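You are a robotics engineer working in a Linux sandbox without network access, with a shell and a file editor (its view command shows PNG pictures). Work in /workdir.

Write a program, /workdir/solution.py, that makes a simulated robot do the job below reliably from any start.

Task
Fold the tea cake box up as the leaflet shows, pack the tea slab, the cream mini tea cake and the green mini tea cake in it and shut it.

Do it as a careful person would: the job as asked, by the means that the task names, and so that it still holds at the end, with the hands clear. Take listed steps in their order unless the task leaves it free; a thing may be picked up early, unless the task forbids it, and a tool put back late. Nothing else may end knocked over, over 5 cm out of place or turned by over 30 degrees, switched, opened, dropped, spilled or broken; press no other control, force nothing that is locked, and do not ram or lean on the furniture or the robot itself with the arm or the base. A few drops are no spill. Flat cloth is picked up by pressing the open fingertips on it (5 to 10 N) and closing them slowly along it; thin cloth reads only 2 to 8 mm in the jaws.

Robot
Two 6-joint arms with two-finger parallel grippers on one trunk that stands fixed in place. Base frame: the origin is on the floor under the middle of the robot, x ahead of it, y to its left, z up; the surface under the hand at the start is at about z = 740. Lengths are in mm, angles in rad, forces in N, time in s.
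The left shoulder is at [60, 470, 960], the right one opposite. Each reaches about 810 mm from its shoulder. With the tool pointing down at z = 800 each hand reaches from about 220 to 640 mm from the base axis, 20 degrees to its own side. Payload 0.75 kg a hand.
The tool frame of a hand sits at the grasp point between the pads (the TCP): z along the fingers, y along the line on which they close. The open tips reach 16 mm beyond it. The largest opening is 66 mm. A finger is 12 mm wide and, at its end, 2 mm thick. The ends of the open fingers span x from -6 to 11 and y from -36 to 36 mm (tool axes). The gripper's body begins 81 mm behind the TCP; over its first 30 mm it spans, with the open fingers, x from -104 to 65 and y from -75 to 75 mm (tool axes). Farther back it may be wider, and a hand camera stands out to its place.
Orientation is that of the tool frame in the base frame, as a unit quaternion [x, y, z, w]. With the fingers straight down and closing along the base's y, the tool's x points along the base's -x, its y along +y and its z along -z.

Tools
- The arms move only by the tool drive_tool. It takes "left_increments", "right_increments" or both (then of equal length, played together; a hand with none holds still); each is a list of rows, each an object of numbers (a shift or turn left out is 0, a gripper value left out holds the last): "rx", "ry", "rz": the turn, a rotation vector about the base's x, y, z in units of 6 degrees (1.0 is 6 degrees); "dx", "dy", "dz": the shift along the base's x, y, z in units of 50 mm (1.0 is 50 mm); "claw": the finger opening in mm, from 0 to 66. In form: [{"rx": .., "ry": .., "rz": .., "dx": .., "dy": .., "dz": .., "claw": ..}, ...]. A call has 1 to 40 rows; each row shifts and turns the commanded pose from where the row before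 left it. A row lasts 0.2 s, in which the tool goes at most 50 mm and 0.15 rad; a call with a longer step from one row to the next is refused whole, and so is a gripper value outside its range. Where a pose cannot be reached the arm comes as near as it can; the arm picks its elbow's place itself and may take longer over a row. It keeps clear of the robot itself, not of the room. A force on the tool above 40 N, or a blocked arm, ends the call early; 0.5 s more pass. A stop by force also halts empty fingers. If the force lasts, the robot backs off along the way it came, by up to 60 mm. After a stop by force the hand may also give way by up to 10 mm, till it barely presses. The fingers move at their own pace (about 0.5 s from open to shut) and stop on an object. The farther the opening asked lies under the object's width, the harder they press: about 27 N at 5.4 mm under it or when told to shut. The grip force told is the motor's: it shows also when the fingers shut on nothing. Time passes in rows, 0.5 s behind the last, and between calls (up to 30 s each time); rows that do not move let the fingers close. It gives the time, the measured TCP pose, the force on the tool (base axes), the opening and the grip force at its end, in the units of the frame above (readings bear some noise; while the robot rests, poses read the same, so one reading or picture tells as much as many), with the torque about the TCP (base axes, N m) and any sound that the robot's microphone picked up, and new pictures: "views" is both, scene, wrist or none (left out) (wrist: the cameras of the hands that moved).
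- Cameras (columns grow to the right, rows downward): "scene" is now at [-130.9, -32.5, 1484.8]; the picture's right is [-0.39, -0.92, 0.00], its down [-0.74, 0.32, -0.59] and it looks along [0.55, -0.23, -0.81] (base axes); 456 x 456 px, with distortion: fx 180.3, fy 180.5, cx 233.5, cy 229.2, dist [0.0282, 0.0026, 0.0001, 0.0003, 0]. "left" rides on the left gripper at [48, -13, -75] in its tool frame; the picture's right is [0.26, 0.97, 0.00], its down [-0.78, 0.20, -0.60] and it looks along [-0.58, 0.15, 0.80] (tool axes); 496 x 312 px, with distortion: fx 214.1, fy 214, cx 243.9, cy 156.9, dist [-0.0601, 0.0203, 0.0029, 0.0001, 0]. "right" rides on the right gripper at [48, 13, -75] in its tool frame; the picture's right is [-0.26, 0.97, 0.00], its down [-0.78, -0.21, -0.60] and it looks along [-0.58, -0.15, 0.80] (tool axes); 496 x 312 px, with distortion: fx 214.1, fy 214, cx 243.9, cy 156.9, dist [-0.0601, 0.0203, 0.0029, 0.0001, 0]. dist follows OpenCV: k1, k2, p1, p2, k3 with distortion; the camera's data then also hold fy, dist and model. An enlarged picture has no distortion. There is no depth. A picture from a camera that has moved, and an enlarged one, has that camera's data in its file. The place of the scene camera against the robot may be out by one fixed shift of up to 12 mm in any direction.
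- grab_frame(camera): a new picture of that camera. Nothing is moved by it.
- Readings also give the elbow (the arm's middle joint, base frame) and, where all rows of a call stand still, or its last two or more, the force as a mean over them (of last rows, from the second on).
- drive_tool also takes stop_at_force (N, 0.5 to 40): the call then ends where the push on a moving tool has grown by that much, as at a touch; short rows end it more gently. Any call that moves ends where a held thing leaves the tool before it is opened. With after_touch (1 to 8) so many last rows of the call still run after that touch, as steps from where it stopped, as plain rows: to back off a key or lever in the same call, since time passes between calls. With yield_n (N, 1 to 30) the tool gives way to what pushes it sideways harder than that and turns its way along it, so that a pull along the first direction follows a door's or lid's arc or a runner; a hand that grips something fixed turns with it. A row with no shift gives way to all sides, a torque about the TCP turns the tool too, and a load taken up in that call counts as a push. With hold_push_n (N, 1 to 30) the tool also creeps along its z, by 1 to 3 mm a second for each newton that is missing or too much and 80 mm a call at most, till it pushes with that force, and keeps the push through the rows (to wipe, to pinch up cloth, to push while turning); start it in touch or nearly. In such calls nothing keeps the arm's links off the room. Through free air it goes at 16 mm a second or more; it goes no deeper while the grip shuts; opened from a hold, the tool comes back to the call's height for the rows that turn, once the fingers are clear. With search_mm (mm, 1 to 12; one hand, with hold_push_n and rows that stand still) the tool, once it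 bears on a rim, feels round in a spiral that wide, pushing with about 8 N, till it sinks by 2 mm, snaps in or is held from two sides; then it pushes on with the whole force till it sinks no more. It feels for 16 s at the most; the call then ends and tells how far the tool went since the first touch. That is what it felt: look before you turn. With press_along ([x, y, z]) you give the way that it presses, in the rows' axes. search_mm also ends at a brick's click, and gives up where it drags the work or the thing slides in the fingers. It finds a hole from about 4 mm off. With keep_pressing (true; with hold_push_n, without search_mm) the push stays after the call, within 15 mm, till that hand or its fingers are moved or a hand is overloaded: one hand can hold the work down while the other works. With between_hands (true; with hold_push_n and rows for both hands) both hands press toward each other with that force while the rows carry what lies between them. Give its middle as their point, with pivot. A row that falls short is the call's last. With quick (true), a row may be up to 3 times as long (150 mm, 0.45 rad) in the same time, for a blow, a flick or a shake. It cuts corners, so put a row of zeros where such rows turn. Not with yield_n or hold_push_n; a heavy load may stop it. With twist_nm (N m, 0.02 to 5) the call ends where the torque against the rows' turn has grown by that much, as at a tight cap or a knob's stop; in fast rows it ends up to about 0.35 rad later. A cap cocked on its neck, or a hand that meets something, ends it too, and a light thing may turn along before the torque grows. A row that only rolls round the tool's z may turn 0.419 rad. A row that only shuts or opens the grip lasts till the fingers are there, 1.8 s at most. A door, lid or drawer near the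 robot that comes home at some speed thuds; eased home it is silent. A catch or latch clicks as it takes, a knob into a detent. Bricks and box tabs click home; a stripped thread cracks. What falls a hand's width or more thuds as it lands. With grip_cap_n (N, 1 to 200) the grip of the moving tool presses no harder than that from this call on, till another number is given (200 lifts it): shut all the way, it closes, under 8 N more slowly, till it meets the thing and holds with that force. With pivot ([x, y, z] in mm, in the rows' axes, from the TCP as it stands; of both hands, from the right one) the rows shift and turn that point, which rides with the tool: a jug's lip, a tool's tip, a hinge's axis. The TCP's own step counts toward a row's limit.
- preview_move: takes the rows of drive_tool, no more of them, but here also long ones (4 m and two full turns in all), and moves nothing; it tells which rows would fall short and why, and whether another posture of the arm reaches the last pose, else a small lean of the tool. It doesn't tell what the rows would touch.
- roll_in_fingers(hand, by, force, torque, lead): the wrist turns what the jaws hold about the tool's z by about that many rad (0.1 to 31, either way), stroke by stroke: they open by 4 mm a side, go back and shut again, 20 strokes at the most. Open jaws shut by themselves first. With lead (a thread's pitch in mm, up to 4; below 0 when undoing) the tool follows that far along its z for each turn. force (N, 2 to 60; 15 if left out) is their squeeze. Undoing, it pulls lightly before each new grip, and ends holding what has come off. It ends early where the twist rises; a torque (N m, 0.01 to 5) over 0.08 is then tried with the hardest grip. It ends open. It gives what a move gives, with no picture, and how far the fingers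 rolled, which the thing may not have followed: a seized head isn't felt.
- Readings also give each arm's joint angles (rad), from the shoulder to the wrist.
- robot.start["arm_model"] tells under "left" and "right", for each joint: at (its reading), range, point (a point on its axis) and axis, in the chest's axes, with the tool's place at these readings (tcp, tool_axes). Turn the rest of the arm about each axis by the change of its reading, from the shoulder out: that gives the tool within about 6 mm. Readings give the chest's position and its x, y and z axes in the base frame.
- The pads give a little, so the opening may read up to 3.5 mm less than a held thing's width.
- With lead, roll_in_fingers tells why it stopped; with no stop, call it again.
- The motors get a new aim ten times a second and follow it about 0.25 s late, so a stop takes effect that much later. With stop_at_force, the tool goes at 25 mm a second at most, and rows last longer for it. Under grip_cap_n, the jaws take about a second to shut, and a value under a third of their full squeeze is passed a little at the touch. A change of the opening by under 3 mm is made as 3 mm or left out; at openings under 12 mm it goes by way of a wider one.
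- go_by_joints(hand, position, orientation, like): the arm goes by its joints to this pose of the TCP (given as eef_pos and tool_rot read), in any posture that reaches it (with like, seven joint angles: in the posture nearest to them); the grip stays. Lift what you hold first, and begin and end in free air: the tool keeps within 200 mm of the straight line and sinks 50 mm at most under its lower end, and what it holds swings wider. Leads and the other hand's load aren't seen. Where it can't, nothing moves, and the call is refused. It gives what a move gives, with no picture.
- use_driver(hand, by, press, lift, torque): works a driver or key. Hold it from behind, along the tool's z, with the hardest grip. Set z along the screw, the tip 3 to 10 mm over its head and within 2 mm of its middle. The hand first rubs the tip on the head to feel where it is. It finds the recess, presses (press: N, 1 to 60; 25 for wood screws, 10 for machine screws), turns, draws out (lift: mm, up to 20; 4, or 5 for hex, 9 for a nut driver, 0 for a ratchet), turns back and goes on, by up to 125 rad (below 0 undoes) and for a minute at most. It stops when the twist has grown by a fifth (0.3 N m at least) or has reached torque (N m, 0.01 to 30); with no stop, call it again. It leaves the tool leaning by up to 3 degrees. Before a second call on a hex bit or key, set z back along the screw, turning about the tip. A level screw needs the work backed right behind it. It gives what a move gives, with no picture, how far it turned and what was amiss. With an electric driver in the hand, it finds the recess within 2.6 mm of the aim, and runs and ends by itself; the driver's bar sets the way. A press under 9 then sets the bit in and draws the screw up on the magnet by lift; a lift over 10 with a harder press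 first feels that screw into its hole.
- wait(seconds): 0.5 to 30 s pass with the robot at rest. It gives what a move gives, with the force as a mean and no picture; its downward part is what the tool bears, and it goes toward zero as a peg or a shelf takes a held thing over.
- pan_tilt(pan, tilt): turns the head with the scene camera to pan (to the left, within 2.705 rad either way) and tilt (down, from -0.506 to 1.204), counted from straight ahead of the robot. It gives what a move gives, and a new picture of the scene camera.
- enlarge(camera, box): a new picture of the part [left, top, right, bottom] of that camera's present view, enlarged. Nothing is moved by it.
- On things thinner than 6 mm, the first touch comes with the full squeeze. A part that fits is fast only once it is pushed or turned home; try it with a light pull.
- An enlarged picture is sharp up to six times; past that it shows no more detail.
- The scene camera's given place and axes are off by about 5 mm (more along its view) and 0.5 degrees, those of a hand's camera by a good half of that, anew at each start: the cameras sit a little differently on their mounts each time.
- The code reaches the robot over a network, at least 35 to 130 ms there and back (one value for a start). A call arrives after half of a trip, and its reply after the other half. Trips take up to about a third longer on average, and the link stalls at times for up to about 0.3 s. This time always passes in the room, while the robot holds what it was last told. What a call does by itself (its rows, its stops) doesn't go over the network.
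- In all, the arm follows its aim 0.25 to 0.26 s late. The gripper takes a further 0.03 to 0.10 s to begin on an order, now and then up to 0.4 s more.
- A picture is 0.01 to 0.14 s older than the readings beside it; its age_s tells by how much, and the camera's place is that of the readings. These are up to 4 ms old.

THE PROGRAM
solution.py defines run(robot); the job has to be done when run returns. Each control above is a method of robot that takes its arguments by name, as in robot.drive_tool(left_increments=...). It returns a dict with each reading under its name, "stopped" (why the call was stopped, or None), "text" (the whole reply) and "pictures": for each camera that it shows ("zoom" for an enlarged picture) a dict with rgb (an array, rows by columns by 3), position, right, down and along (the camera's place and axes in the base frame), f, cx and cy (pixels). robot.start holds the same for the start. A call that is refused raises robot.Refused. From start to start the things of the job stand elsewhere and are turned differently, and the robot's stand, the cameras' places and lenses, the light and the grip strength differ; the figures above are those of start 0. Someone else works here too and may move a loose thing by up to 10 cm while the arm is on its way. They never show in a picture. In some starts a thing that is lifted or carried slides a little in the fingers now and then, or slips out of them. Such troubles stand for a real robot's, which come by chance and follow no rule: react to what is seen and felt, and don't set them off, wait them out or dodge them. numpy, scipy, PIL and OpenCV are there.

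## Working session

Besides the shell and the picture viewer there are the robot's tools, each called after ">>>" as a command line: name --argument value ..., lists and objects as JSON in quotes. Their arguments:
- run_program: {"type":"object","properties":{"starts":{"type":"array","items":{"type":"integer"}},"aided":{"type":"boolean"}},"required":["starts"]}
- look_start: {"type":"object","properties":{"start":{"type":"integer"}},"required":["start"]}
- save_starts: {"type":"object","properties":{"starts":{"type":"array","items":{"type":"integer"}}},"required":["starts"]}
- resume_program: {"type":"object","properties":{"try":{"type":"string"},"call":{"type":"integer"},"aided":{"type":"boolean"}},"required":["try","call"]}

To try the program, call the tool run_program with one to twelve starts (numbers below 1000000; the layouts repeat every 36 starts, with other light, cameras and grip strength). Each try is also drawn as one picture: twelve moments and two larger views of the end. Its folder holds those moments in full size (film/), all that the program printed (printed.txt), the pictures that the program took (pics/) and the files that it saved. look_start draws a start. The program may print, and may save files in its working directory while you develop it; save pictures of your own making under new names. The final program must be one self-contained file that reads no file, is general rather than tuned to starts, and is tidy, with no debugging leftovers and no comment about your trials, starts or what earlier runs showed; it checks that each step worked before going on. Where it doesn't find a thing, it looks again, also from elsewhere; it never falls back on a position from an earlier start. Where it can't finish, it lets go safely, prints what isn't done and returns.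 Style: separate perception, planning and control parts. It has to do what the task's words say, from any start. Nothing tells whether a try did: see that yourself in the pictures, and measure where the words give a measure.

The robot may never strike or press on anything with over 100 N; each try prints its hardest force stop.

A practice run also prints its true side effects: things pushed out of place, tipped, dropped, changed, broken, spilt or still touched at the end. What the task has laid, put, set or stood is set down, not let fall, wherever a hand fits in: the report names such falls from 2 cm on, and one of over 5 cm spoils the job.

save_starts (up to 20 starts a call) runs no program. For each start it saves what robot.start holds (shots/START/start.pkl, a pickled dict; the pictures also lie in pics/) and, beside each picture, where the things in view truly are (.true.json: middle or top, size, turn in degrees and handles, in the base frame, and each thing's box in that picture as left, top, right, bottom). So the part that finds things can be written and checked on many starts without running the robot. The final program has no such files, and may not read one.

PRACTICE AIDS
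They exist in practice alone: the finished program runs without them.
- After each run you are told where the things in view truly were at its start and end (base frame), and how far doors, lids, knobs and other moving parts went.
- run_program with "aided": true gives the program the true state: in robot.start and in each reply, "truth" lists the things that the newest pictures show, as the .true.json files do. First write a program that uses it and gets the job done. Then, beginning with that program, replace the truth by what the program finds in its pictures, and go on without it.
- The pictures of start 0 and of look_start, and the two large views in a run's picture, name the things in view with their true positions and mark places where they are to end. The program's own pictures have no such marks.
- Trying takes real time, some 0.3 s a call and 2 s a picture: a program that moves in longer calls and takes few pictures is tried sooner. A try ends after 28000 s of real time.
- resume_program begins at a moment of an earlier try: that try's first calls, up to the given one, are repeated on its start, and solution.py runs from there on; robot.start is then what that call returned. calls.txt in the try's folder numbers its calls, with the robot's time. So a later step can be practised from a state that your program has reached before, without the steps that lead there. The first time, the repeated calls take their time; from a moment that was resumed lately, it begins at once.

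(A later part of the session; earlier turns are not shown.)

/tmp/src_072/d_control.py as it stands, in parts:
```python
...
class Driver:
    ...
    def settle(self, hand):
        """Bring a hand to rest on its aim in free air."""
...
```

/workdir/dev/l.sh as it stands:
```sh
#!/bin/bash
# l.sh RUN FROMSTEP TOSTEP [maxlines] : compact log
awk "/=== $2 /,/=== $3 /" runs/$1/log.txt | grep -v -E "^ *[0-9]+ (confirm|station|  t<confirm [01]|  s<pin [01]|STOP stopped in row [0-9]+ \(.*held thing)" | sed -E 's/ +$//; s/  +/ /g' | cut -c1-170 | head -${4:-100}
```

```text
truly, parts that move: tea cake box front wall turns from 90 (shut) to 0 (open) degrees: -0 at the start, -0.1 to 90.9 on the way, 89.5 at the end; tea cake box wall top turns from 90 (shut) to 0 (open) degrees: -0 at the start, -3 to 81.2 on the way, 79.1 at the end; tea cake box right side turns from 90 (shut) to 0 (open) degrees: 0 at the start, 0 to 159.7 on the way, 89.8 at the end; tea cake box inner wall turns from 90 (shut) to 0 (open) degrees: -0 at the start, -0.1 to 154.4 on the way, 99.9 at the end; tea cake box right front ear turns from 90 (shut) to 0 (open) degrees: -0 at the start, -72.1 to 172 on the way, 89.6 at the end; tea cake box back wall turns from 90 (shut) to 0 (open) degrees: -0 at the start, -0.5 to 90.5 on the way, 87.7 at the end; tea cake box left side turns from 90 (shut) to 0 (open) degrees: 0 at the start, 0 to 149.6 on the way, 88.7 at the end; tea cake box left front ear turns from 90 (shut) to 0 (open) degrees: -0 at the start, -34.4 to 172 on the way, 89.6 at the end
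 39 bench 248 572 box [453.7 257.5 -37.9]
The box is folded, packed and shut.
485 end t=1155 fw=89 top=76 inn=98 bw=87 lid=101 flap=86 FS=90 Ffe=90 Fbe=96 Fw=97 NS=88 Nfe=90 Nbe=96 Nw=94

start 39: the program ran to its end; ended at 1065 s after 448 calls; force stops 0; side effects: none; picture: runs/072_start39/film.png
truly, at the start (base frame, mm): tea cake box middle [415.0, 174.0, 741.0], turned 158.0 degrees; tea slab middle [553.0, -247.0, 750.0], turned -30.0 degrees; tea cake box inside top [415.0, 172.0, 743.0], turned 158.0 degrees; mini tea cake middle [418.0, -305.0, 750.0], turned 19.0 degrees; mini tea cake middle [396.0, -168.0, 750.0], turned -106.0 degrees; tea cake box back wall middle [381.0, 89.0, 741.0], turned to -0.0 degrees (shut 90.0, open 0.0); tea cake box right back ear middle [268.0, 135.0, 741.0], turned to 0.0 degrees (shut 90.0, open 0.0); tea cake box right side middle [303.0, 220.0, 741.0], turned to 0.0 degrees (shut 90.0, open 0.0); tea cake box right lid wing middle [244.0, 48.0, 741.0], turned to 0.0 degrees (shut 90.0, open 0.0); tea cake box lid middle [348.0, 9.0, 741.0], turned to -0.0 degrees (shut 90.0, open 0.0); tea cake box lid flap middle [317.0, -67.0, 741.0], turned to 0.0 degrees (shut 90.0, open 0.0); tea cake box front wall middle [450.0, 259.0, 741.0], turned to -0.0 degrees (shut 90.0, open 0.0); tea cake box left back ear middle [493.0, 43.0, 741.0], turned to 0.0 degrees (shut 90.0, open 0.0); tea cake box right front ear middle [338.0, 305.0, 741.0], turned to -0.0 degrees (shut 90.0, open 0.0); tea cake box left side middle [528.0, 128.0, 741.0], turned to 0.0 degrees (shut 90.0, open 0.0); tea cake box left lid wing middle [449.0, -36.0, 741.0], turned to 0.0 degrees (shut 90.0, open 0.0)
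truly, at the end (base frame, mm): tea cake box middle [383.0, 35.0, 741.0], turned 179.0 degrees; tea slab middle [393.0, -3.0, 753.0], turned -1.0 degrees; tea cake box inside top [383.0, 33.0, 743.0], turned 179.0 degrees; mini tea cake middle [421.0, 55.0, 753.0], turned 18.0 degrees; mini tea cake middle [343.0, 58.0, 753.0], turned -106.0 degrees; tea cake box wall top middle [384.0, 98.0, 792.0], turned to 84.5 degrees (shut 90.0, open 0.0); tea cake box front wall middle [384.0, 101.0, 767.0], turned to 89.4 degrees (shut 90.0, open 0.0); tea cake box inner wall middle [384.0, 94.0, 768.0], turned to 94.7 degrees (shut 90.0, open 0.0); blue sample tube middle [478.0, -710.0, 803.0], turned -90.0 degrees; tea cake box lid flap middle [384.0, 90.0, 767.0], turned to 85.8 degrees (shut 90.0, open 0.0); leaflet middle [713.0, 363.0, 873.0], turned -75.0 degrees; tea cake box lid middle [382.0, 28.0, 790.0], turned to 94.0 degrees (shut 90.0, open 0.0); tea cake box right side middle [286.0, 37.0, 767.0], turned to 89.8 degrees (shut 90.0, open 0.0); tea cake box right lid wing middle [291.0, 32.0, 771.0], turned to 92.1 degrees (shut 90.0, open 0.0); tea cake box back wall middle [381.0, -33.0, 767.0], turned to 87.7 degrees (shut 90.0, open 0.0); tea cake box right back ear middle [312.0, -27.0, 767.0], turned to 90.4 degrees (shut 90.0, open 0.0)
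truly, parts that move: tea cake box back wall turns from 90 (shut) to 0 (open) degrees: -0 at the start, -0.7 to 90.5 on the way, 87.7 at the end; tea cake box right back ear turns from 90 (shut) to 0 (open) degrees: 0 at the start, -67.3 to 172 on the way, 90.4 at the end; tea cake box right side turns from 90 (shut) to 0 (open) degrees: 0 at the start, 0 to 159.7 on the way, 89.8 at the end; tea cake box right lid wing turns from 90 (shut) to 0 (open) degrees: 0 at the start, 0 to 172 on the way, 92.1 at the end; tea cake box lid turns from 90 (shut) to 0 (open) degrees: -0 at the start, -0.3 to 94.3 on the way, 94 at the end; tea cake box lid flap turns from 90 (shut) to 0 (open) degrees: 0 at the start, 0 to 122.2 on the way, 85.8 at the end; tea cake box front wall turns from 90 (shut) to 0 (open) degrees: -0 at the start, -0.1 to 91 on the way, 89.4 at the end; tea cake box left back ear turns from 90 (shut) to 0 (open) degrees: 0 at the start, -33.5 to 172 on the way, 90.5 at the end
 39 bench 248 632 box [417.7 175.3 -22.3]
The box is folded, packed and shut.
448 end t=1065 fw=89 top=76 inn=98 bw=87 lid=91 flap=86 FS=90 Ffe=90 Fbe=95 Fw=95 NS=88 Nfe=90 Nbe=95 Nw=94

start 41: the program ran to its end; ended at 1024 s after 436 calls; force stops 0; side effects: none; picture: runs/072_start41/film.png
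truly, at the start (base frame, mm): tea cake box middle [394.0, 104.0, 741.0], turned 177.0 degrees; tea slab middle [381.0, -268.0, 750.0], turned 155.0 degrees; tea cake box inside top [393.0, 102.0, 743.0], turned 177.0 degrees; mini tea cake middle [490.0, -294.0, 750.0], turned -36.0 degrees; mini tea cake middle [350.0, -437.0, 750.0], turned 154.0 degrees; tea cake box right back ear middle [268.0, 19.0, 741.0], turned to 0.0 degrees (shut 90.0, open 0.0); tea cake box right side middle [272.0, 110.0, 741.0], turned to 0.0 degrees (shut 90.0, open 0.0); tea cake box right lid wing middle [274.0, -71.0, 741.0], turned to 0.0 degrees (shut 90.0, open 0.0); tea cake box back wall middle [389.0, 12.0, 741.0], turned to -0.0 degrees (shut 90.0, open 0.0); tea cake box lid flap middle [381.0, -156.0, 741.0], turned to 0.0 degrees (shut 90.0, open 0.0); tea cake box lid middle [385.0, -74.0, 741.0], turned to -0.0 degrees (shut 90.0, open 0.0); tea cake box right front ear middle [277.0, 202.0, 741.0], turned to -0.0 degrees (shut 90.0, open 0.0); tea cake box front wall middle [398.0, 196.0, 741.0], turned to -0.0 degrees (shut 90.0, open 0.0); leaflet middle [681.0, -200.0, 873.0], turned 90.0 degrees; tea cake box left lid wing middle [495.0, -83.0, 741.0], turned to 0.0 degrees (shut 90.0, open 0.0); tea cake box wall top middle [400.0, 224.0, 741.0], turned to -0.0 degrees (shut 90.0, open 0.0)
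truly, at the end (base frame, mm): tea cake box middle [388.0, 50.0, 741.0], turned 180.0 degrees; tea slab middle [397.0, 14.0, 753.0], turned 180.0 degrees; tea cake box inside top [388.0, 49.0, 743.0], turned 180.0 degrees; mini tea cake middle [425.0, 74.0, 753.0], turned -37.0 degrees; mini tea cake middle [349.0, 73.0, 753.0], turned 152.0 degrees; tea cake box wall top middle [389.0, 114.0, 792.0], turned to 82.7 degrees (shut 90.0, open 0.0); leaflet middle [643.0, 285.0, 873.0], turned -82.0 degrees; tea cake box front wall middle [389.0, 117.0, 767.0], turned to 89.5 degrees (shut 90.0, open 0.0); tea cake box inner wall middle [389.0, 110.0, 768.0], turned to 96.5 degrees (shut 90.0, open 0.0); tea cake box lid flap middle [389.0, 106.0, 769.0], turned to 86.6 degrees (shut 90.0, open 0.0); blue sample tube middle [428.0, -760.0, 803.0], turned -90.0 degrees; tea cake box lid middle [388.0, 43.0, 791.0], turned to 93.2 degrees (shut 90.0, open 0.0); tea cake box right side middle [292.0, 51.0, 767.0], turned to 89.7 degrees (shut 90.0, open 0.0); tea cake box right lid wing middle [297.0, 47.0, 772.0], turned to 93.1 degrees (shut 90.0, open 0.0)
truly, parts that move: tea cake box right back ear turns from 90 (shut) to 0 (open) degrees: 0 at the start, -57.8 to 172 on the way, 91.3 at the end; tea cake box right side turns from 90 (shut) to 0 (open) degrees: 0 at the start, 0 to 156 on the way, 89.7 at the end; tea cake box right lid wing turns from 90 (shut) to 0 (open) degrees: 0 at the start, 0 to 172 on the way, 93.1 at the end; tea cake box back wall turns from 90 (shut) to 0 (open) degrees: -0 at the start, -0.8 to 90.5 on the way, 87.7 at the end; tea cake box lid flap turns from 90 (shut) to 0 (open) degrees: 0 at the start, 0 to 128.6 on the way, 86.6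 at the end; tea cake box lid turns from 90 (shut) to 0 (open) degrees: -0 at the start, -0.2 to 94.3 on the way, 93.2 at the end; tea cake box right front ear turns from 90 (shut) to 0 (open) degrees: -0 at the start, -57.8 to 172 on the way, 89.6 at the end; tea cake box front wall turns from 90 (shut) to 0 (open) degrees: -0 at the start, -0.1 to 91 on the way, 89.5 at the end
 39 bench 230 560 box [394.1 101.8  -3.1]
The box is folded, packed and shut.
436 end t=1023 fw=89 top=76 inn=98 bw=87 lid=91 flap=86 FS=90 Ffe=90 Fbe=95 Fw=95 NS=89 Nfe=90 Nbe=96 Nw=94

start 42: the program ran to its end; ended at 1109 s after 477 calls; force stops 0; side effects: none; picture: runs/072_start42/film.png
truly, at the start (base frame, mm): tea cake box middle [417.0, 109.0, 741.0], turned 154.0 degrees; tea slab middle [578.0, -225.0, 750.0], turned -85.0 degrees; tea cake box inside top [416.0, 107.0, 743.0], turned 154.0 degrees; mini tea cake middle [441.0, -215.0, 750.0], turned 14.0 degrees; mini tea cake middle [354.0, -275.0, 750.0], turned 87.0 degrees; tea cake box right back ear middle [268.0, 80.0, 741.0], turned to 0.0 degrees (shut 90.0, open 0.0); tea cake box back wall middle [377.0, 26.0, 741.0], turned to -0.0 degrees (shut 90.0, open 0.0); tea cake box right side middle [307.0, 162.0, 741.0], turned to 0.0 degrees (shut 90.0, open 0.0); tea cake box right lid wing middle [238.0, -6.0, 741.0], turned to 0.0 degrees (shut 90.0, open 0.0); tea cake box lid flap middle [303.0, -125.0, 741.0], turned to 0.0 degrees (shut 90.0, open 0.0); tea cake box lid middle [339.0, -52.0, 741.0], turned to -0.0 degrees (shut 90.0, open 0.0); tea cake box right front ear middle [348.0, 245.0, 741.0], turned to -0.0 degrees (shut 90.0, open 0.0); tea cake box front wall middle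 [457.0, 191.0, 741.0], turned to -0.0 degrees (shut 90.0, open 0.0); tea cake box wall top middle [469.0, 217.0, 741.0], turned to -0.0 degrees (shut 90.0, open 0.0); tea cake box left back ear middle [486.0, -26.0, 741.0], turned to 0.0 degrees (shut 90.0, open 0.0); tea cake box left side middle [526.0, 56.0, 741.0], turned to 0.0 degrees (shut 90.0, open 0.0)
truly, at the end (base frame, mm): tea cake box middle [390.0, 52.0, 741.0], turned 179.0 degrees; tea slab middle [400.0, 13.0, 753.0], turned -1.0 degrees; tea cake box inside top [390.0, 50.0, 743.0], turned 179.0 degrees; mini tea cake middle [426.0, 73.0, 753.0], turned -9.0 degrees; mini tea cake middle [350.0, 73.0, 753.0], turned 85.0 degrees; tea cake box wall top middle [391.0, 115.0, 792.0], turned to 80.7 degrees (shut 90.0, open 0.0); tea cake box front wall middle [391.0, 119.0, 767.0], turned to 89.5 degrees (shut 90.0, open 0.0); tea cake box inner wall middle [391.0, 111.0, 768.0], turned to 98.4 degrees (shut 90.0, open 0.0); tea cake box lid flap middle [391.0, 107.0, 771.0], turned to 87.3 degrees (shut 90.0, open 0.0); tea cake box lid middle [390.0, 45.0, 792.0], turned to 92.4 degrees (shut 90.0, open 0.0); tea cake box right lid wing middle [299.0, 49.0, 773.0], turned to 92.8 degrees (shut 90.0, open 0.0); tea cake box right side middle [293.0, 54.0, 767.0], turned to 89.6 degrees (shut 90.0, open 0.0); blue sample tube middle [478.0, -760.0, 803.0], turned -90.0 degrees
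truly, parts that move: tea cake box right back ear turns from 90 (shut) to 0 (open) degrees: 0 at the start, -67.2 to 172 on the way, 89.4 at the end; tea cake box back wall turns from 90 (shut) to 0 (open) degrees: -0 at the start, -0.8 to 90.5 on the way, 87.5 at the end; tea cake box right side turns from 90 (shut) to 0 (open) degrees: 0 at the start, 0 to 159.6 on the way, 89.6 at the end; tea cake box right lid wing turns from 90 (shut) to 0 (open) degrees: 0 at the start, 0 to 172 on the way, 92.8 at the end; tea cake box lid flap turns from 90 (shut) to 0 (open) degrees: 0 at the start, 0 to 121.7 on the way, 87.3 at the end; tea cake box lid turns from 90 (shut) to 0 (open) degrees: -0 at the start, -0.3 to 92.9 on the way, 92.4 at the end; tea cake box right front ear turns from 90 (shut) to 0 (open) degrees: -0 at the start, -71.4 to 172 on the way, 89.6 at the end; tea cake box front wall turns from 90 (shut) to 0 (open) degrees: -0 at the start, -0.1 to 90.9 on the way, 89.5 at the end
 39 bench 248 636 box [417.4 103.8 -26.2]
 81 TROUBLE the cream cake has moved
The box is folded, packed and shut.
477 end t=1109 fw=89 top=77 inn=98 bw=87 lid=95 flap=86 FS=90 Ffe=90 Fbe=95 Fw=96 NS=88 Nfe=90 Nbe=95 Nw=93

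start 43: the program ran to its end; ended at 1099 s after 472 calls; force stops 0; side effects: none; picture: runs/072_start43/film.png
truly, at the start (base frame, mm): tea cake box middle [488.0, 251.0, 741.0], turned 154.0 degrees; tea slab middle [592.0, -128.0, 750.0], turned 126.0 degrees; tea cake box inside top [487.0, 250.0, 743.0], turned 154.0 degrees; mini tea cake middle [374.0, -105.0, 750.0], turned 113.0 degrees; mini tea cake middle [472.0, -234.0, 750.0], turned 89.0 degrees; tea cake box right back ear middle [339.0, 222.0, 741.0], turned to 0.0 degrees (shut 90.0, open 0.0); tea cake box right side middle [379.0, 304.0, 741.0], turned to 0.0 degrees (shut 90.0, open 0.0); tea cake box right lid wing middle [310.0, 136.0, 741.0], turned to 0.0 degrees (shut 90.0, open 0.0); tea cake box back wall middle [448.0, 169.0, 741.0], turned to -0.0 degrees (shut 90.0, open 0.0); tea cake box lid middle [411.0, 91.0, 741.0], turned to -0.0 degrees (shut 90.0, open 0.0); tea cake box right front ear middle [419.0, 387.0, 741.0], turned to -0.0 degrees (shut 90.0, open 0.0); tea cake box lid flap middle [375.0, 17.0, 741.0], turned to 0.0 degrees (shut 90.0, open 0.0); tea cake box front wall middle [528.0, 334.0, 741.0], turned to -0.0 degrees (shut 90.0, open 0.0); tea cake box left back ear middle [558.0, 116.0, 741.0], turned to 0.0 degrees (shut 90.0, open 0.0); tea cake box wall top middle [540.0, 360.0, 741.0], turned to -0.0 degrees (shut 90.0, open 0.0); tea cake box left lid wing middle [509.0, 40.0, 741.0], turned to 0.0 degrees (shut 90.0, open 0.0)
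truly, at the end (base frame, mm): tea cake box middle [386.0, 41.0, 741.0], turned 178.0 degrees; tea slab middle [393.0, 5.0, 753.0], turned 179.0 degrees; tea cake box inside top [386.0, 39.0, 743.0], turned 178.0 degrees; mini tea cake middle [426.0, 61.0, 753.0], turned 66.0 degrees; mini tea cake middle [346.0, 62.0, 753.0], turned 32.0 degrees; blue sample tube middle [528.0, -610.0, 803.0], turned -90.0 degrees; tea cake box wall top middle [388.0, 104.0, 792.0], turned to 80.2 degrees (shut 90.0, open 0.0); tea cake box front wall middle [388.0, 108.0, 767.0], turned to 89.5 degrees (shut 90.0, open 0.0); tea cake box inner wall middle [388.0, 101.0, 768.0], turned to 98.8 degrees (shut 90.0, open 0.0); tea cake box lid flap middle [388.0, 96.0, 765.0], turned to 84.7 degrees (shut 90.0, open 0.0); filling block middle [500.0, -670.0, 754.0], turned -90.0 degrees; tea cake box lid middle [386.0, 34.0, 789.0], turned to 95.0 degrees (shut 90.0, open 0.0); tea cake box right side middle [290.0, 44.0, 767.0], turned to 89.8 degrees (shut 90.0, open 0.0); tea cake box right lid wing middle [295.0, 38.0, 770.0], turned to 92.6 degrees (shut 90.0, open 0.0)
truly, parts that move: tea cake box right back ear turns from 90 (shut) to 0 (open) degrees: 0 at the start, -66.2 to 172 on the way, 90.2 at the end; tea cake box right side turns from 90 (shut) to 0 (open) degrees: 0 at the start, 0 to 158.8 on the way, 89.8 at the end; tea cake box right lid wing turns from 90 (shut) to 0 (open) degrees: 0 at the start, 0 to 172 on the way, 92.6 at the end; tea cake box back wall turns from 90 (shut) to 0 (open) degrees: -0 at the start, -0.8 to 90.6 on the way, 87.7 at the end; tea cake box lid turns from 90 (shut) to 0 (open) degrees: -0 at the start, -0.2 to 95.4 on the way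, 95 at the end; tea cake box right front ear turns from 90 (shut) to 0 (open) degrees: -0 at the start, -67.5 to 172 on the way, 89.6 at the end; tea cake box lid flap turns from 90 (shut) to 0 (open) degrees: 0 at the start, 0 to 122.8 on the way, 84.7 at the end; tea cake box front wall turns from 90 (shut) to 0 (open) degrees: -0 at the start, -0.1 to 90.9 on the way, 89.5 at the end
 39 bench 292 692 box [490.  250.6 -25.8]
The box is folded, packed and shut.
472 end t=1099 fw=89 top=76 inn=98 bw=87 lid=105 flap=86 FS=90 Ffe=90 Fbe=95 Fw=95 NS=88 Nfe=90 Nbe=95 Nw=94

start 44: the program ran to its end; ended at 1125 s after 471 calls; force stops 0; side effects: none; picture: runs/072_start44/film.png
truly, at the start (base frame, mm): tea cake box middle [343.0, 135.0, 741.0], turned 179.0 degrees; tea slab middle [426.0, -229.0, 750.0], turned 161.0 degrees; tea cake box inside top [343.0, 133.0, 743.0], turned 179.0 degrees; mini tea cake middle [356.0, -328.0, 750.0], turned 5.0 degrees; mini tea cake middle [311.0, -215.0, 750.0], turned 135.0 degrees; tea cake box back wall middle [341.0, 43.0, 741.0], turned to -0.0 degrees (shut 90.0, open 0.0); tea cake box front wall middle [345.0, 227.0, 741.0], turned to -0.0 degrees (shut 90.0, open 0.0); tea cake box right side middle [221.0, 137.0, 741.0], turned to 0.0 degrees (shut 90.0, open 0.0); tea cake box left side middle [465.0, 133.0, 741.0], turned to 0.0 degrees (shut 90.0, open 0.0); tea cake box right back ear middle [220.0, 46.0, 741.0], turned to 0.0 degrees (shut 90.0, open 0.0); tea cake box lid flap middle [338.0, -125.0, 741.0], turned to 0.0 degrees (shut 90.0, open 0.0); tea cake box wall top middle [345.0, 255.0, 741.0], turned to -0.0 degrees (shut 90.0, open 0.0); tea cake box left back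 ear middle [463.0, 42.0, 741.0], turned to 0.0 degrees (shut 90.0, open 0.0); tea cake box lid middle [340.0, -43.0, 741.0], turned to -0.0 degrees (shut 90.0, open 0.0); tea cake box right front ear middle [223.0, 230.0, 741.0], turned to -0.0 degrees (shut 90.0, open 0.0); tea cake box inner wall middle [346.0, 283.0, 741.0], turned to -0.0 degrees (shut 90.0, open 0.0)
truly, at the end (base frame, mm): tea cake box middle [381.0, 41.0, 741.0], turned 179.0 degrees; tea slab middle [385.0, 6.0, 753.0], turned 0.0 degrees; tea cake box inside top [381.0, 39.0, 743.0], turned 179.0 degrees; mini tea cake middle [419.0, 65.0, 753.0], turned -11.0 degrees; mini tea cake middle [340.0, 65.0, 753.0], turned 134.0 degrees; leaflet middle [618.0, 323.0, 873.0], turned -90.0 degrees; tea cake box wall top middle [382.0, 104.0, 792.0], turned to 83.0 degrees (shut 90.0, open 0.0); blue sample tube middle [378.0, -710.0, 803.0], turned -90.0 degrees; tea cake box front wall middle [382.0, 107.0, 767.0], turned to 89.5 degrees (shut 90.0, open 0.0); tea cake box inner wall middle [382.0, 100.0, 768.0], turned to 96.1 degrees (shut 90.0, open 0.0); tea cake box lid flap middle [382.0, 96.0, 766.0], turned to 85.2 degrees (shut 90.0, open 0.0); tea cake box lid middle [381.0, 34.0, 789.0], turned to 94.6 degrees (shut 90.0, open 0.0); tea cake box right side middle [284.0, 42.0, 767.0], turned to 89.8 degrees (shut 90.0, open 0.0); tea cake box right lid wing middle [290.0, 37.0, 770.0], turned to 92.6 degrees (shut 90.0, open 0.0); tea cake box back wall middle [380.0, -27.0, 767.0], turned to 87.7 degrees (shut 90.0, open 0.0); leaflet middle [648.0, -150.0, 873.0], turned 90.0 degrees
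truly, parts that move: tea cake box back wall turns from 90 (shut) to 0 (open) degrees: -0 at the start, -0.6 to 90.6 on the way, 87.7 at the end; tea cake box front wall turns from 90 (shut) to 0 (open) degrees: -0 at the start, -0.1 to 90.6 on the way, 89.5 at the end; tea cake box right side turns from 90 (shut) to 0 (open) degrees: 0 at the start, 0 to 159.7 on the way, 89.8 at the end; tea cake box left side turns from 90 (shut) to 0 (open) degrees: 0 at the start, 0 to 149.3 on the way, 88.9 at the end; tea cake box right back ear turns from 90 (shut) to 0 (open) degrees: 0 at the start, -66.9 to 172 on the way, 90 at the end; tea cake box lid flap turns from 90 (shut) to 0 (open) degrees: 0 at the start, 0 to 121.7 on the way, 85.2 at the end; tea cake box wall top turns from 90 (shut) to 0 (open) degrees: -0 at the start, -2.8 to 84.9 on the way, 83 at the end; tea cake box left back ear turns from 90 (shut) to 0 (open) degrees: 0 at the start, -34 to 172 on the way, 89.9 at the end
 39 bench 232 532 box [341.2 132.1  -1. ]
The box is folded, packed and shut.
471 end t=1125 fw=89 top=76 inn=98 bw=87 lid=105 flap=86 FS=90 Ffe=90 Fbe=95 Fw=95 NS=88 Nfe=90 Nbe=96 Nw=94

start 45: the program ran to its end; ended at 1189 s after 519 calls; force stops 0; side effects: none; picture: runs/072_start45/film.png
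truly, at the start (base frame, mm): tea cake box middle [495.0, 193.0, 741.0], turned 165.0 degrees; tea slab middle [622.0, -257.0, 750.0], turned -94.0 degrees; tea cake box inside top [494.0, 191.0, 743.0], turned 165.0 degrees; mini tea cake middle [388.0, -218.0, 750.0], turned 121.0 degrees; mini tea cake middle [609.0, -146.0, 750.0], turned 171.0 degrees; tea cake box right back ear middle [354.0, 137.0, 741.0], turned to 0.0 degrees (shut 90.0, open 0.0); tea cake box right side middle [377.0, 225.0, 741.0], turned to 0.0 degrees (shut 90.0, open 0.0); tea cake box right lid wing middle [341.0, 47.0, 741.0], turned to 0.0 degrees (shut 90.0, open 0.0); tea cake box lid flap middle [427.0, -58.0, 741.0], turned to 0.0 degrees (shut 90.0, open 0.0); tea cake box back wall middle [471.0, 104.0, 741.0], turned to -0.0 degrees (shut 90.0, open 0.0); tea cake box right front ear middle [401.0, 314.0, 741.0], turned to -0.0 degrees (shut 90.0, open 0.0); tea cake box lid middle [448.0, 21.0, 741.0], turned to -0.0 degrees (shut 90.0, open 0.0); tea cake box front wall middle [519.0, 282.0, 741.0], turned to -0.0 degrees (shut 90.0, open 0.0); tea cake box wall top middle [526.0, 309.0, 741.0], turned to -0.0 degrees (shut 90.0, open 0.0); tea cake box left lid wing middle [554.0, -11.0, 741.0], turned to 0.0 degrees (shut 90.0, open 0.0); tea cake box inner wall middle [533.0, 336.0, 741.0], turned to -0.0 degrees (shut 90.0, open 0.0)
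truly, at the end (base frame, mm): tea cake box middle [389.0, 43.0, 741.0], turned 178.0 degrees; tea slab middle [398.0, 6.0, 753.0], turned -1.0 degrees; tea cake box inside top [389.0, 41.0, 743.0], turned 178.0 degrees; mini tea cake middle [426.0, 65.0, 753.0], turned 105.0 degrees; mini tea cake middle [349.0, 67.0, 753.0], turned 171.0 degrees; tea cake box wall top middle [391.0, 106.0, 792.0], turned to 83.1 degrees (shut 90.0, open 0.0); blue sample tube middle [528.0, -660.0, 803.0], turned -90.0 degrees; tea cake box front wall middle [391.0, 109.0, 767.0], turned to 89.5 degrees (shut 90.0, open 0.0); tea cake box inner wall middle [391.0, 102.0, 768.0], turned to 96.0 degrees (shut 90.0, open 0.0); tea cake box lid flap middle [391.0, 98.0, 769.0], turned to 86.5 degrees (shut 90.0, open 0.0); tea cake box lid middle [389.0, 36.0, 791.0], turned to 93.2 degrees (shut 90.0, open 0.0); tea cake box right side middle [292.0, 46.0, 767.0], turned to 89.8 degrees (shut 90.0, open 0.0); tea cake box right lid wing middle [298.0, 42.0, 772.0], turned to 93.0 degrees (shut 90.0, open 0.0); filling block middle [500.0, -720.0, 754.0], turned -90.0 degrees; leaflet middle [748.0, 428.0, 873.0], turned -83.0 degrees
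truly, parts that move: tea cake box right back ear turns from 90 (shut) to 0 (open) degrees: 0 at the start, -43.9 to 172 on the way, 91 at the end; tea cake box right side turns from 90 (shut) to 0 (open) degrees: 0 at the start, 0 to 152.1 on the way, 89.8 at the end; tea cake box right lid wing turns from 90 (shut) to 0 (open) degrees: 0 at the start, 0 to 172 on the way, 93 at the end; tea cake box lid flap turns from 90 (shut) to 0 (open) degrees: 0 at the start, 0 to 125.6 on the way, 86.5 at the end; tea cake box back wall turns from 90 (shut) to 0 (open) degrees: -0 at the start, -0.7 to 90.6 on the way, 87.7 at the end; tea cake box right front ear turns from 90 (shut) to 0 (open) degrees: -0 at the start, -44 to 172 on the way, 89.6 at the end; tea cake box lid turns from 90 (shut) to 0 (open) degrees: -0 at the start, -0.1 to 93.7 on the way, 93.2 at the end; tea cake box front wall turns from 90 (shut) to 0 (open) degrees: -0 at the start, -0.2 to 90.9 on the way, 89.5 at the end
 39 bench 296 680 box [495.5 194.8 -15. ]
359 TROUBLE the fingertip slipped off the edge
374 TROUBLE the fingertip slipped off the edge
The box is folded, packed and shut.
519 end t=1189 fw=89 top=76 inn=98 bw=87 lid=92 flap=86 FS=90 Ffe=90 Fbe=95 Fw=96 NS=88 Nfe=90 Nbe=96 Nw=93

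start 46: the program ran to its end; ended at 1154 s after 482 calls; force stops 0; side effects: none; picture: runs/072_start46/film.png
truly, at the start (base frame, mm): tea cake box middle [325.0, 216.0, 741.0], turned -165.0 degrees; tea slab middle [450.0, -114.0, 750.0], turned -164.0 degrees; tea cake box inside top [325.0, 214.0, 743.0], turned -165.0 degrees; mini tea cake middle [336.0, -123.0, 750.0], turned 90.0 degrees; mini tea cake middle [364.0, -249.0, 750.0], turned -134.0 degrees; tea cake box back wall middle [349.0, 127.0, 741.0], turned to -0.0 degrees (shut 90.0, open 0.0); tea cake box left side middle [442.0, 247.0, 741.0], turned to 0.0 degrees (shut 90.0, open 0.0); tea cake box front wall middle [301.0, 305.0, 741.0], turned to -0.0 degrees (shut 90.0, open 0.0); tea cake box lid flap middle [392.0, -35.0, 741.0], turned to 0.0 degrees (shut 90.0, open 0.0); tea cake box left back ear middle [466.0, 159.0, 741.0], turned to 0.0 degrees (shut 90.0, open 0.0); tea cake box wall top middle [294.0, 332.0, 741.0], turned to -0.0 degrees (shut 90.0, open 0.0); tea cake box left front ear middle [418.0, 337.0, 741.0], turned to -0.0 degrees (shut 90.0, open 0.0); tea cake box right side middle [207.0, 184.0, 741.0], turned to 0.0 degrees (shut 90.0, open 0.0); tea cake box right lid wing middle [265.0, 12.0, 741.0], turned to 0.0 degrees (shut 90.0, open 0.0); tea cake box inner wall middle [287.0, 359.0, 741.0], turned to -0.0 degrees (shut 90.0, open 0.0); tea cake box lid middle [371.0, 44.0, 741.0], turned to -0.0 degrees (shut 90.0, open 0.0)
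truly, at the end (base frame, mm): tea cake box middle [390.0, 47.0, 741.0], turned 178.0 degrees; tea slab middle [400.0, 9.0, 753.0], turned -1.0 degrees; tea cake box inside top [390.0, 45.0, 743.0], turned 178.0 degrees; mini tea cake middle [427.0, 67.0, 753.0], turned 88.0 degrees; mini tea cake middle [350.0, 68.0, 753.0], turned -138.0 degrees; blue sample tube middle [378.0, -610.0, 803.0], turned -90.0 degrees; filling block middle [350.0, -670.0, 754.0], turned -90.0 degrees; leaflet middle [657.0, 443.0, 873.0], turned -91.0 degrees; tea cake box wall top middle [392.0, 111.0, 792.0], turned to 82.5 degrees (shut 90.0, open 0.0); tea cake box front wall middle [392.0, 114.0, 767.0], turned to 89.5 degrees (shut 90.0, open 0.0); tea cake box inner wall middle [392.0, 107.0, 768.0], turned to 96.7 degrees (shut 90.0, open 0.0); tea cake box lid flap middle [392.0, 102.0, 768.0], turned to 86.2 degrees (shut 90.0, open 0.0); tea cake box lid middle [389.0, 40.0, 790.0], turned to 93.6 degrees (shut 90.0, open 0.0); tea cake box right side middle [293.0, 51.0, 767.0], turned to 89.8 degrees (shut 90.0, open 0.0); tea cake box right lid wing middle [298.0, 46.0, 772.0], turned to 93.0 degrees (shut 90.0, open 0.0)
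truly, parts that move: tea cake box back wall turns from 90 (shut) to 0 (open) degrees: -0 at the start, -0.6 to 90.5 on the way, 87.6 at the end; tea cake box left side turns from 90 (shut) to 0 (open) degrees: 0 at the start, 0 to 149.4 on the way, 88.9 at the end; tea cake box front wall turns from 90 (shut) to 0 (open) degrees: -0 at the start, -0.1 to 90.7 on the way, 89.5 at the end; tea cake box lid flap turns from 90 (shut) to 0 (open) degrees: 0 at the start, 0 to 124 on the way, 86.2 at the end; tea cake box left back ear turns from 90 (shut) to 0 (open) degrees: 0 at the start, -33.8 to 172 on the way, 90.5 at the end; tea cake box wall top turns from 90 (shut) to 0 (open) degrees: -0 at the start, -2.9 to 84.6 on the way, 82.5 at the end; tea cake box left front ear turns from 90 (shut) to 0 (open) degrees: -0 at the start, -33.5 to 172 on the way, 89.6 at the end; tea cake box right side turns from 90 (shut) to 0 (open) degrees: 0 at the start, 0 to 156.6 on the way, 89.8 at the end
 39 bench 230 536 box [324.9 217.6  14.8]
The box is folded, packed and shut.
482 end t=1154 fw=89 top=77 inn=98 bw=86 lid=91 flap=86 FS=89 Ffe=90 Fbe=94 Fw=95 NS=88 Nfe=90 Nbe=95 Nw=94

start 47: the program ran to its end; ended at 1126 s after 488 calls; force stops 0; side effects: none; picture: runs/072_start47/film.png
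truly, at the start (base frame, mm): tea cake box middle [444.0, 122.0, 741.0], turned 161.0 degrees; tea slab middle [574.0, -230.0, 750.0], turned 118.0 degrees; tea cake box inside top [443.0, 120.0, 743.0], turned 161.0 degrees; mini tea cake middle [407.0, -229.0, 750.0], turned 10.0 degrees; mini tea cake middle [532.0, -381.0, 750.0], turned -172.0 degrees; tea cake box right back ear middle [299.0, 75.0, 741.0], turned to 0.0 degrees (shut 90.0, open 0.0); tea cake box right side middle [329.0, 161.0, 741.0], turned to 0.0 degrees (shut 90.0, open 0.0); tea cake box back wall middle [414.0, 35.0, 741.0], turned to -0.0 degrees (shut 90.0, open 0.0); tea cake box right lid wing middle [280.0, -13.0, 741.0], turned to 0.0 degrees (shut 90.0, open 0.0); tea cake box lid middle [386.0, -47.0, 741.0], turned to -0.0 degrees (shut 90.0, open 0.0); tea cake box right front ear middle [359.0, 249.0, 741.0], turned to -0.0 degrees (shut 90.0, open 0.0); tea cake box front wall middle [474.0, 208.0, 741.0], turned to -0.0 degrees (shut 90.0, open 0.0); tea cake box lid flap middle [359.0, -124.0, 741.0], turned to 0.0 degrees (shut 90.0, open 0.0); tea cake box wall top middle [483.0, 235.0, 741.0], turned to -0.0 degrees (shut 90.0, open 0.0); tea cake box left back ear middle [529.0, -4.0, 741.0], turned to 0.0 degrees (shut 90.0, open 0.0); tea cake box left side middle [559.0, 82.0, 741.0], turned to 0.0 degrees (shut 90.0, open 0.0)
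truly, at the end (base frame, mm): tea cake box middle [388.0, 43.0, 741.0], turned 178.0 degrees; tea slab middle [393.0, 7.0, 753.0], turned 178.0 degrees; tea cake box inside top [388.0, 42.0, 743.0], turned 178.0 degrees; mini tea cake middle [425.0, 63.0, 753.0], turned 9.0 degrees; mini tea cake middle [347.0, 66.0, 753.0], turned -177.0 degrees; tea cake box wall top middle [389.0, 107.0, 792.0], turned to 85.1 degrees (shut 90.0, open 0.0); tea cake box front wall middle [390.0, 110.0, 767.0], turned to 89.4 degrees (shut 90.0, open 0.0); tea cake box inner wall middle [389.0, 103.0, 768.0], turned to 94.1 degrees (shut 90.0, open 0.0); tea cake box lid flap middle [389.0, 99.0, 770.0], turned to 87.1 degrees (shut 90.0, open 0.0); blue sample tube middle [528.0, -710.0, 803.0], turned -90.0 degrees; tea cake box lid middle [387.0, 36.0, 791.0], turned to 92.6 degrees (shut 90.0, open 0.0); tea cake box right lid wing middle [297.0, 42.0, 773.0], turned to 93.0 degrees (shut 90.0, open 0.0); tea cake box right side middle [291.0, 46.0, 767.0], turned to 89.6 degrees (shut 90.0, open 0.0)
truly, parts that move: tea cake box right back ear turns from 90 (shut) to 0 (open) degrees: 0 at the start, -58.3 to 172 on the way, 91.1 at the end; tea cake box right side turns from 90 (shut) to 0 (open) degrees: 0 at the start, 0 to 156.2 on the way, 89.6 at the end; tea cake box back wall turns from 90 (shut) to 0 (open) degrees: -0 at the start, -0.7 to 90.6 on the way, 87.6 at the end; tea cake box right lid wing turns from 90 (shut) to 0 (open) degrees: 0 at the start, 0 to 172 on the way, 93 at the end; tea cake box lid turns from 90 (shut) to 0 (open) degrees: -0 at the start, -0.2 to 93.3 on the way, 92.6 at the end; tea cake box right front ear turns from 90 (shut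) to 0 (open) degrees: -0 at the start, -58.4 to 172 on the way, 89.6 at the end; tea cake box front wall turns from 90 (shut) to 0 (open) degrees: -0 at the start, -0.1 to 90.7 on the way, 89.4 at the end; tea cake box lid flap turns from 90 (shut) to 0 (open) degrees: 0 at the start, 0 to 127.1 on the way, 87.1 at the end
 39 bench 292 688 box [443.8 120.4 -19.1]
 45 TROUBLE the tea slab has moved
427 TROUBLE the green cake slipped out of the fingers
The box is folded, packed and shut.
488 end t=1126 fw=89 top=76 inn=98 bw=87 lid=102 flap=86 FS=90 Ffe=90 Fbe=95 Fw=96 NS=88 Nfe=90 Nbe=95 Nw=94

start 48: the program ran to its end; ended at 993 s after 416 calls; force stops 0; side effects: none; picture: runs/072_start48/film.png
truly, at the start (base frame, mm): tea cake box middle [309.0, 81.0, 741.0], turned -179.0 degrees; tea slab middle [504.0, -322.0, 750.0], turned -80.0 degrees; tea cake box inside top [309.0, 80.0, 743.0], turned -179.0 degrees; mini tea cake middle [296.0, -389.0, 750.0], turned -77.0 degrees; mini tea cake middle [393.0, -246.0, 750.0], turned -84.0 degrees; tea cake box back wall middle [311.0, -10.0, 741.0], turned to -0.0 degrees (shut 90.0, open 0.0); tea cake box left back ear middle [433.0, -7.0, 741.0], turned to 0.0 degrees (shut 90.0, open 0.0); tea cake box left side middle [431.0, 84.0, 741.0], turned to 0.0 degrees (shut 90.0, open 0.0); tea cake box lid middle [313.0, -97.0, 741.0], turned to -0.0 degrees (shut 90.0, open 0.0); tea cake box left lid wing middle [424.0, -97.0, 741.0], turned to 0.0 degrees (shut 90.0, open 0.0); tea cake box front wall middle [307.0, 173.0, 741.0], turned to -0.0 degrees (shut 90.0, open 0.0); tea cake box left front ear middle [429.0, 177.0, 741.0], turned to -0.0 degrees (shut 90.0, open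 0.0); tea cake box wall top middle [307.0, 202.0, 741.0], turned to -0.0 degrees (shut 90.0, open 0.0); tea cake box lid flap middle [315.0, -179.0, 741.0], turned to 0.0 degrees (shut 90.0, open 0.0); tea cake box inner wall middle [306.0, 229.0, 741.0], turned to -0.0 degrees (shut 90.0, open 0.0); leaflet middle [681.0, -200.0, 873.0], turned 90.0 degrees
truly, at the end (base frame, mm): tea cake box middle [386.0, 42.0, 741.0], turned 177.0 degrees; tea slab middle [393.0, 5.0, 753.0], turned -3.0 degrees; tea cake box inside top [386.0, 40.0, 743.0], turned 177.0 degrees; mini tea cake middle [424.0, 66.0, 753.0], turned -93.0 degrees; mini tea cake middle [347.0, 67.0, 753.0], turned -82.0 degrees; tea cake box wall top middle [389.0, 105.0, 792.0], turned to 83.6 degrees (shut 90.0, open 0.0); tea cake box front wall middle [389.0, 109.0, 767.0], turned to 89.5 degrees (shut 90.0, open 0.0); tea cake box inner wall middle [388.0, 101.0, 768.0], turned to 95.5 degrees (shut 90.0, open 0.0); tea cake box lid flap middle [388.0, 97.0, 766.0], turned to 85.1 degrees (shut 90.0, open 0.0); leaflet middle [683.0, 295.0, 873.0], turned -84.0 degrees; blue sample tube middle [428.0, -760.0, 803.0], turned -90.0 degrees; tea cake box lid middle [386.0, 35.0, 789.0], turned to 94.7 degrees (shut 90.0, open 0.0); tea cake box right side middle [289.0, 46.0, 767.0], turned to 89.8 degrees (shut 90.0, open 0.0); tea cake box right lid wing middle [295.0, 41.0, 770.0], turned to 93.1 degrees (shut 90.0, open 0.0)
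truly, parts that move: tea cake box back wall turns from 90 (shut) to 0 (open) degrees: -0 at the start, -0.9 to 90.6 on the way, 87.7 at the end; tea cake box left back ear turns from 90 (shut) to 0 (open) degrees: 0 at the start, -35.7 to 172 on the way, 90.3 at the end; tea cake box left side turns from 90 (shut) to 0 (open) degrees: 0 at the start, 0 to 150 on the way, 88.9 at the end; tea cake box lid turns from 90 (shut) to 0 (open) degrees: -0 at the start, -0.2 to 95.3 on the way, 94.7 at the end; tea cake box left lid wing turns from 90 (shut) to 0 (open) degrees: 0 at the start, 0 to 172 on the way, 93.1 at the end; tea cake box front wall turns from 90 (shut) to 0 (open) degrees: -0 at the start, -0.1 to 91 on the way, 89.5 at the end; tea cake box left front ear turns from 90 (shut) to 0 (open) degrees: -0 at the start, -35.8 to 172 on the way, 89.6 at the end; tea cake box wall top turns from 90 (shut) to 0 (open) degrees: -0 at the start, -3.1 to 84.8 on the way, 83.6 at the end
 39 bench 236 588 box [312.   84.2   1.4]
 45 TROUBLE the green cake has moved
The box is folded, packed and shut.
416 end t=993 fw=89 top=76 inn=98 bw=86 lid=95 flap=86 FS=90 Ffe=90 Fbe=95 Fw=96 NS=88 Nfe=90 Nbe=96 Nw=94
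```

```bash
cd /workdir
dev/l.sh 072_start19 12 13 | cut -c1-170; dev/l.sh 072_start45 11 13 | cut -c1-170; dev/l.sh 072_start47 15 16 | cut -c1-170
```

```text
341 === 12 fold the flap t=856
344 pin L[12,-145,3] e[-3,-3,0] F[0,0,18] o0
346 touch_down R[-28,-288,1] e[-3,1,3] F[-1,-3,9] o35
347 bite L[13,-144,3] e[-3,-3,0] F[1,8,20] o0 R[-29,-278,1] e[-4,3,0] F[-2,-16,9] o38
348 pry R[-33,-265,14] e[-8,10,-1] F[-4,-17,-5] o38 flap=18 box=[433, 137, -4]
348 TROUBLE the fingertip slipped off the edge
349 let_go L[15,-144,3] e[0,-3,1] F[1,0,8] o0 R[-26,-269,22] e[-1,7,6] F[1,2,-2] o35 flap=3
350 let_go R[-26,-268,22] e[-1,7,6] F[0,1,-2] o66
356 t<look 0.98/506 [433.5 132.7 -4.4] err [ 0.5 -4.3 -0.4] flap=1(3)
359 pin L[14,-144,3] e[-1,-2,0] F[-2,4,19] o0
361 touch_down R[-30,-288,1] e[-5,1,3] F[-2,-1,11] o36
362 bite L[14,-144,3] e[-1,-2,0] F[2,7,19] o0 R[-29,-278,1] e[-4,3,0] F[-1,-15,11] o38 flap=2
363 pry R[-33,-262,18] e[-8,13,3] F[-7,-18,-2] o38 flap=26 box=[446, 146, -8]
363 TROUBLE the fingertip slipped off the edge
364 let_go L[16,-143,3] e[1,-2,0] F[0,2,12] o0 R[-28,-269,21] e[-3,6,6] F[3,2,-2] o35 flap=11
365 let_go R[-26,-269,22] e[-1,7,6] F[6,4,-3] o66
371 t<look 0.98/504 [446.3 141.6 -7.8] err [ 0.3 -4.4 0.2] flap=7(11)
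378 drag L[1,-10,4] e[0,0,1] F[-4,4,9] o0 R[31,-238,4] e[-2,1,1] F[-1,-1,8] o0 Fbe=95 box=[449, 135, -2]
380 t<look 0.98/506 [448.8 130.4 -2. ] err [-0.2 -4.6 0. ]
383 pin L[12,-145,3] e[-3,-3,0] F[-2,3,18] o0
385 touch_down R[-30,-286,1] e[-5,3,3] F[-1,0,7] o35
386 bite L[11,-145,3] e[-3,-3,0] F[-2,5,19] o0 R[-30,-278,3] e[-5,3,2] F[2,-4,0] o36
387 push_over L[11,-145,3] e[-3,-3,0] F[-1,4,19] o0 R[-28,-221,32] e[-3,4,3] F[-6,-8,2] o35 flap=122
388 push_over L[11,-145,3] e[-3,-3,0] F[1,-1,18] o0 R[-26,-286,100] e[-1,2,4] F[2,1,-3] o35 flap=64
394 t<look 0.98/505 [449.5 130.1 -2. ] err [ 0.5 -3.9 0. ] flap=65(64)
394 === 13 pack the tea slab t=968
325 === 11 fold the near wing t=766
332 drag L[76,47,2] e[1,2,0] F[-4,3,8] o0 R[87,-190,3] e[2,-4,1] F[-2,-2,9] o0 box=[457, 120, -1]
334 t<look 0.99/466 [457.4 122.5 -0.5] err [0.4 2.5 0.5]
337 pin L[-2,-145,2] e[-2,-3,-1] F[0,-1,18] o0
339 touch_down R[-145,-193,1] e[-3,0,3] F[-2,-2,14] o66
340 bite L[-2,-144,2] e[-3,-2,-1] F[8,-3,17] o0 R[-133,-195,1] e[2,-2,0] F[-12,0,7] o66
341 pry R[-129,-195,12] e[1,-2,-4] F[-15,-4,-4] o66 Nw=16 box=[456, 123, 0]
342 pry R[-127,-195,16] e[2,-2,-3] F[-15,-2,-4] o66 Nw=21
343 pry R[-125,-195,20] e[2,-2,-2] F[-17,-4,-2] o66 Nw=27
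344 bite L[0,-142,2] e[0,0,-1] F[7,-2,19] o0 R[-129,-195,2] e[4,-2,1] F[-4,0,0] o66 Nw=8
345 push_over L[0,-142,2] e[0,0,-1] F[0,1,14] o0 R[-57,-192,7] e[1,1,1] F[0,2,16] o66 Nw=172
346 push_over L[0,-142,2] e[0,0,-1] F[2,0,19] o0 R[-126,-193,96] e[-1,0,0] F[4,5,-2] o66 Nw=93
352 t<look 0.99/503 [457.1 124.5 1. ] err [ 1.1 1.5 -0. ] Nw=94(93)
352 === 12 fold the flap t=826
355 pin L[14,-145,2] e[-1,-3,-1] F[-1,-1,17] o0
357 touch_down R[-28,-290,1] e[-3,-1,3] F[-3,-3,12] o36 Fbe=94
358 bite L[15,-144,1] e[0,-3,-1] F[1,7,18] o0 R[-26,-279,0] e[-1,2,0] F[0,-14,10] o36
359 pry R[-29,-266,14] e[-4,10,-1] F[-3,-17,-5] o36 flap=19 box=[467, 132, -2]
359 TROUBLE the fingertip slipped off the edge
360 let_go L[18,-142,2] e[2,-1,-1] F[1,0,11] o0 R[-24,-271,21] e[1,5,6] F[2,2,-3] o34 flap=5
361 let_go R[-24,-271,21] e[1,5,6] F[4,4,-3] o66 top=84
367 t<look 0.97/489 [467.8 132.6 -1.8] err [0.8 1.6 0.2] flap=3(5)
370 pin L[14,-144,2] e[-1,-2,-1] F[2,-3,18] o0
372 touch_down R[-26,-288,0] e[-1,1,3] F[-4,-4,12] o35
373 bite L[15,-143,2] e[0,-2,-1] F[2,7,18] o0 R[-27,-277,0] e[-2,4,0] F[-1,-15,11] o38
374 pry R[-27,-260,19] e[-2,15,4] F[-4,-17,0] o37 flap=32 box=[478, 141, -4]
374 TROUBLE the fingertip slipped off the edge
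375 let_go L[19,-143,3] e[4,-1,0] F[6,-5,7] o0 R[-22,-266,26] e[3,9,11] F[2,3,-1] o35 flap=30
376 let_go R[-23,-268,26] e[2,7,11] F[0,-1,-1] o66
382 t<look 0.96/497 [477.7 143.2 -4. ] err [0.7 2.2 0. ] flap=27(30)
389 drag L[-25,-15,3] e[-4,-2,0] F[3,-2,3] o0 R[-8,-244,4] e[-3,0,1] F[1,3,6] o0 box=[459, 126, -1]
391 t<look 0.98/496 [460.5 128.7 -1.1] err [ 0.5 1.7 -0.1]
394 pin L[13,-145,2] e[-2,-3,-1] F[-2,1,17] o0
396 touch_down R[-24,-286,0] e[1,3,3] F[0,0,9] o35 flap=14
397 bite L[13,-145,2] e[-2,-3,-1] F[-2,4,17] o0 R[-25,-271,2] e[0,10,1] F[3,0,-2] o35 flap=28
398 push_over L[13,-145,2] e[-2,-3,-1] F[2,1,18] o0 R[-25,-221,29] e[0,4,1] F[-6,-9,3] o36 flap=125
399 push_over L[13,-145,2] e[-2,-3,-1] F[4,-4,17] o0 R[-24,-287,96] e[1,1,1] F[0,0,-4] o35 flap=66
405 t<look 0.97/491 [461.7 128.3 -1. ] err [ 0.7 2.3 -0. ] flap=67(66) box=[461, 126, -1]
405 === 13 pack the tea slab t=937
416 === 15 pack the green cake t=963
417 transfer green cake [ 528.1 -381.5 0.4 740.1] facing -60 lean 12 -> [349.7 62.8 -0.9 742.8] facing -60 lean 12 0.6s
418 poise_over R[147,-420,86] e[0,2,2] F[-7,0,1] o66
419 carry R[148,-422,46] e[1,1,2] F[1,0,2] o66
420 green cake right 1.00/54 [ 528.9 -383. 0.4 740.3] shift [ 0.9 -1.5 0.1 0.2] true [ 532. -381. 750.] -172.0
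424 grip R[147,-423,9] e[-1,1,-1] F[0,0,2] o66
425 grip R[147,-424,8] e[-1,0,-1] F[2,0,6] o55
427 carry R[-42,19,77] e[-4,0,-1] F[-7,-10,1] o0
427 TROUBLE the green cake slipped out of the fingers
428 let_go L[-59,354,251] e[4,-2,1] F[2,0,2] o0 R[-41,20,77] e[-3,1,0] F[-7,-10,1] o0
429 let_go R[-41,22,77] e[-3,3,-1] F[3,4,1] o66
434 t<look 0.98/493 [387.4 43.2 -0.9] err [-3.6 -1.8 0.1]
436 transfer green cake [ 528.8 -381.5 1.2 740.1] facing -60 lean 12 -> [349.7 62.8 -0.9 742.8] facing -60 lean 12 0.4s
437 poise_over R[147,-420,87] e[-1,3,3] F[-6,-1,1] o66
438 carry R[147,-420,46] e[-1,2,2] F[1,0,2] o66
439 green cake right 1.00/54 [ 529.9 -383.1 1.1 740. ] shift [ 1.1 -1.6 -0.1 -0. ] true [ 533. -381. 750.] -177.0
443 grip R[151,-425,10] e[2,0,1] F[0,0,1] o66
444 grip R[150,-425,9] e[1,-1,0] F[-1,0,4] o55
445 carry R[-39,18,79] e[-1,-1,1] F[-6,-10,0] o55
447 s<carry 0.87/108 [387.5 43.1 -0.9] err [-3.5 -1.9 0.1]
448 green cake right 1.05/40 [347.5 63. -0.2 811.8] shift [-0.8 1. 0.7 1.7] true [351. 65. 821.] -177.0
452 set_down R[-38,17,81] e[0,-1,-3] F[1,3,-3] o63
457 t<look 0.97/493 [387.4 43.1 -0.9] err [-3.6 -0.9 0.1]
458 === 16 raise the back wall t=1038
```

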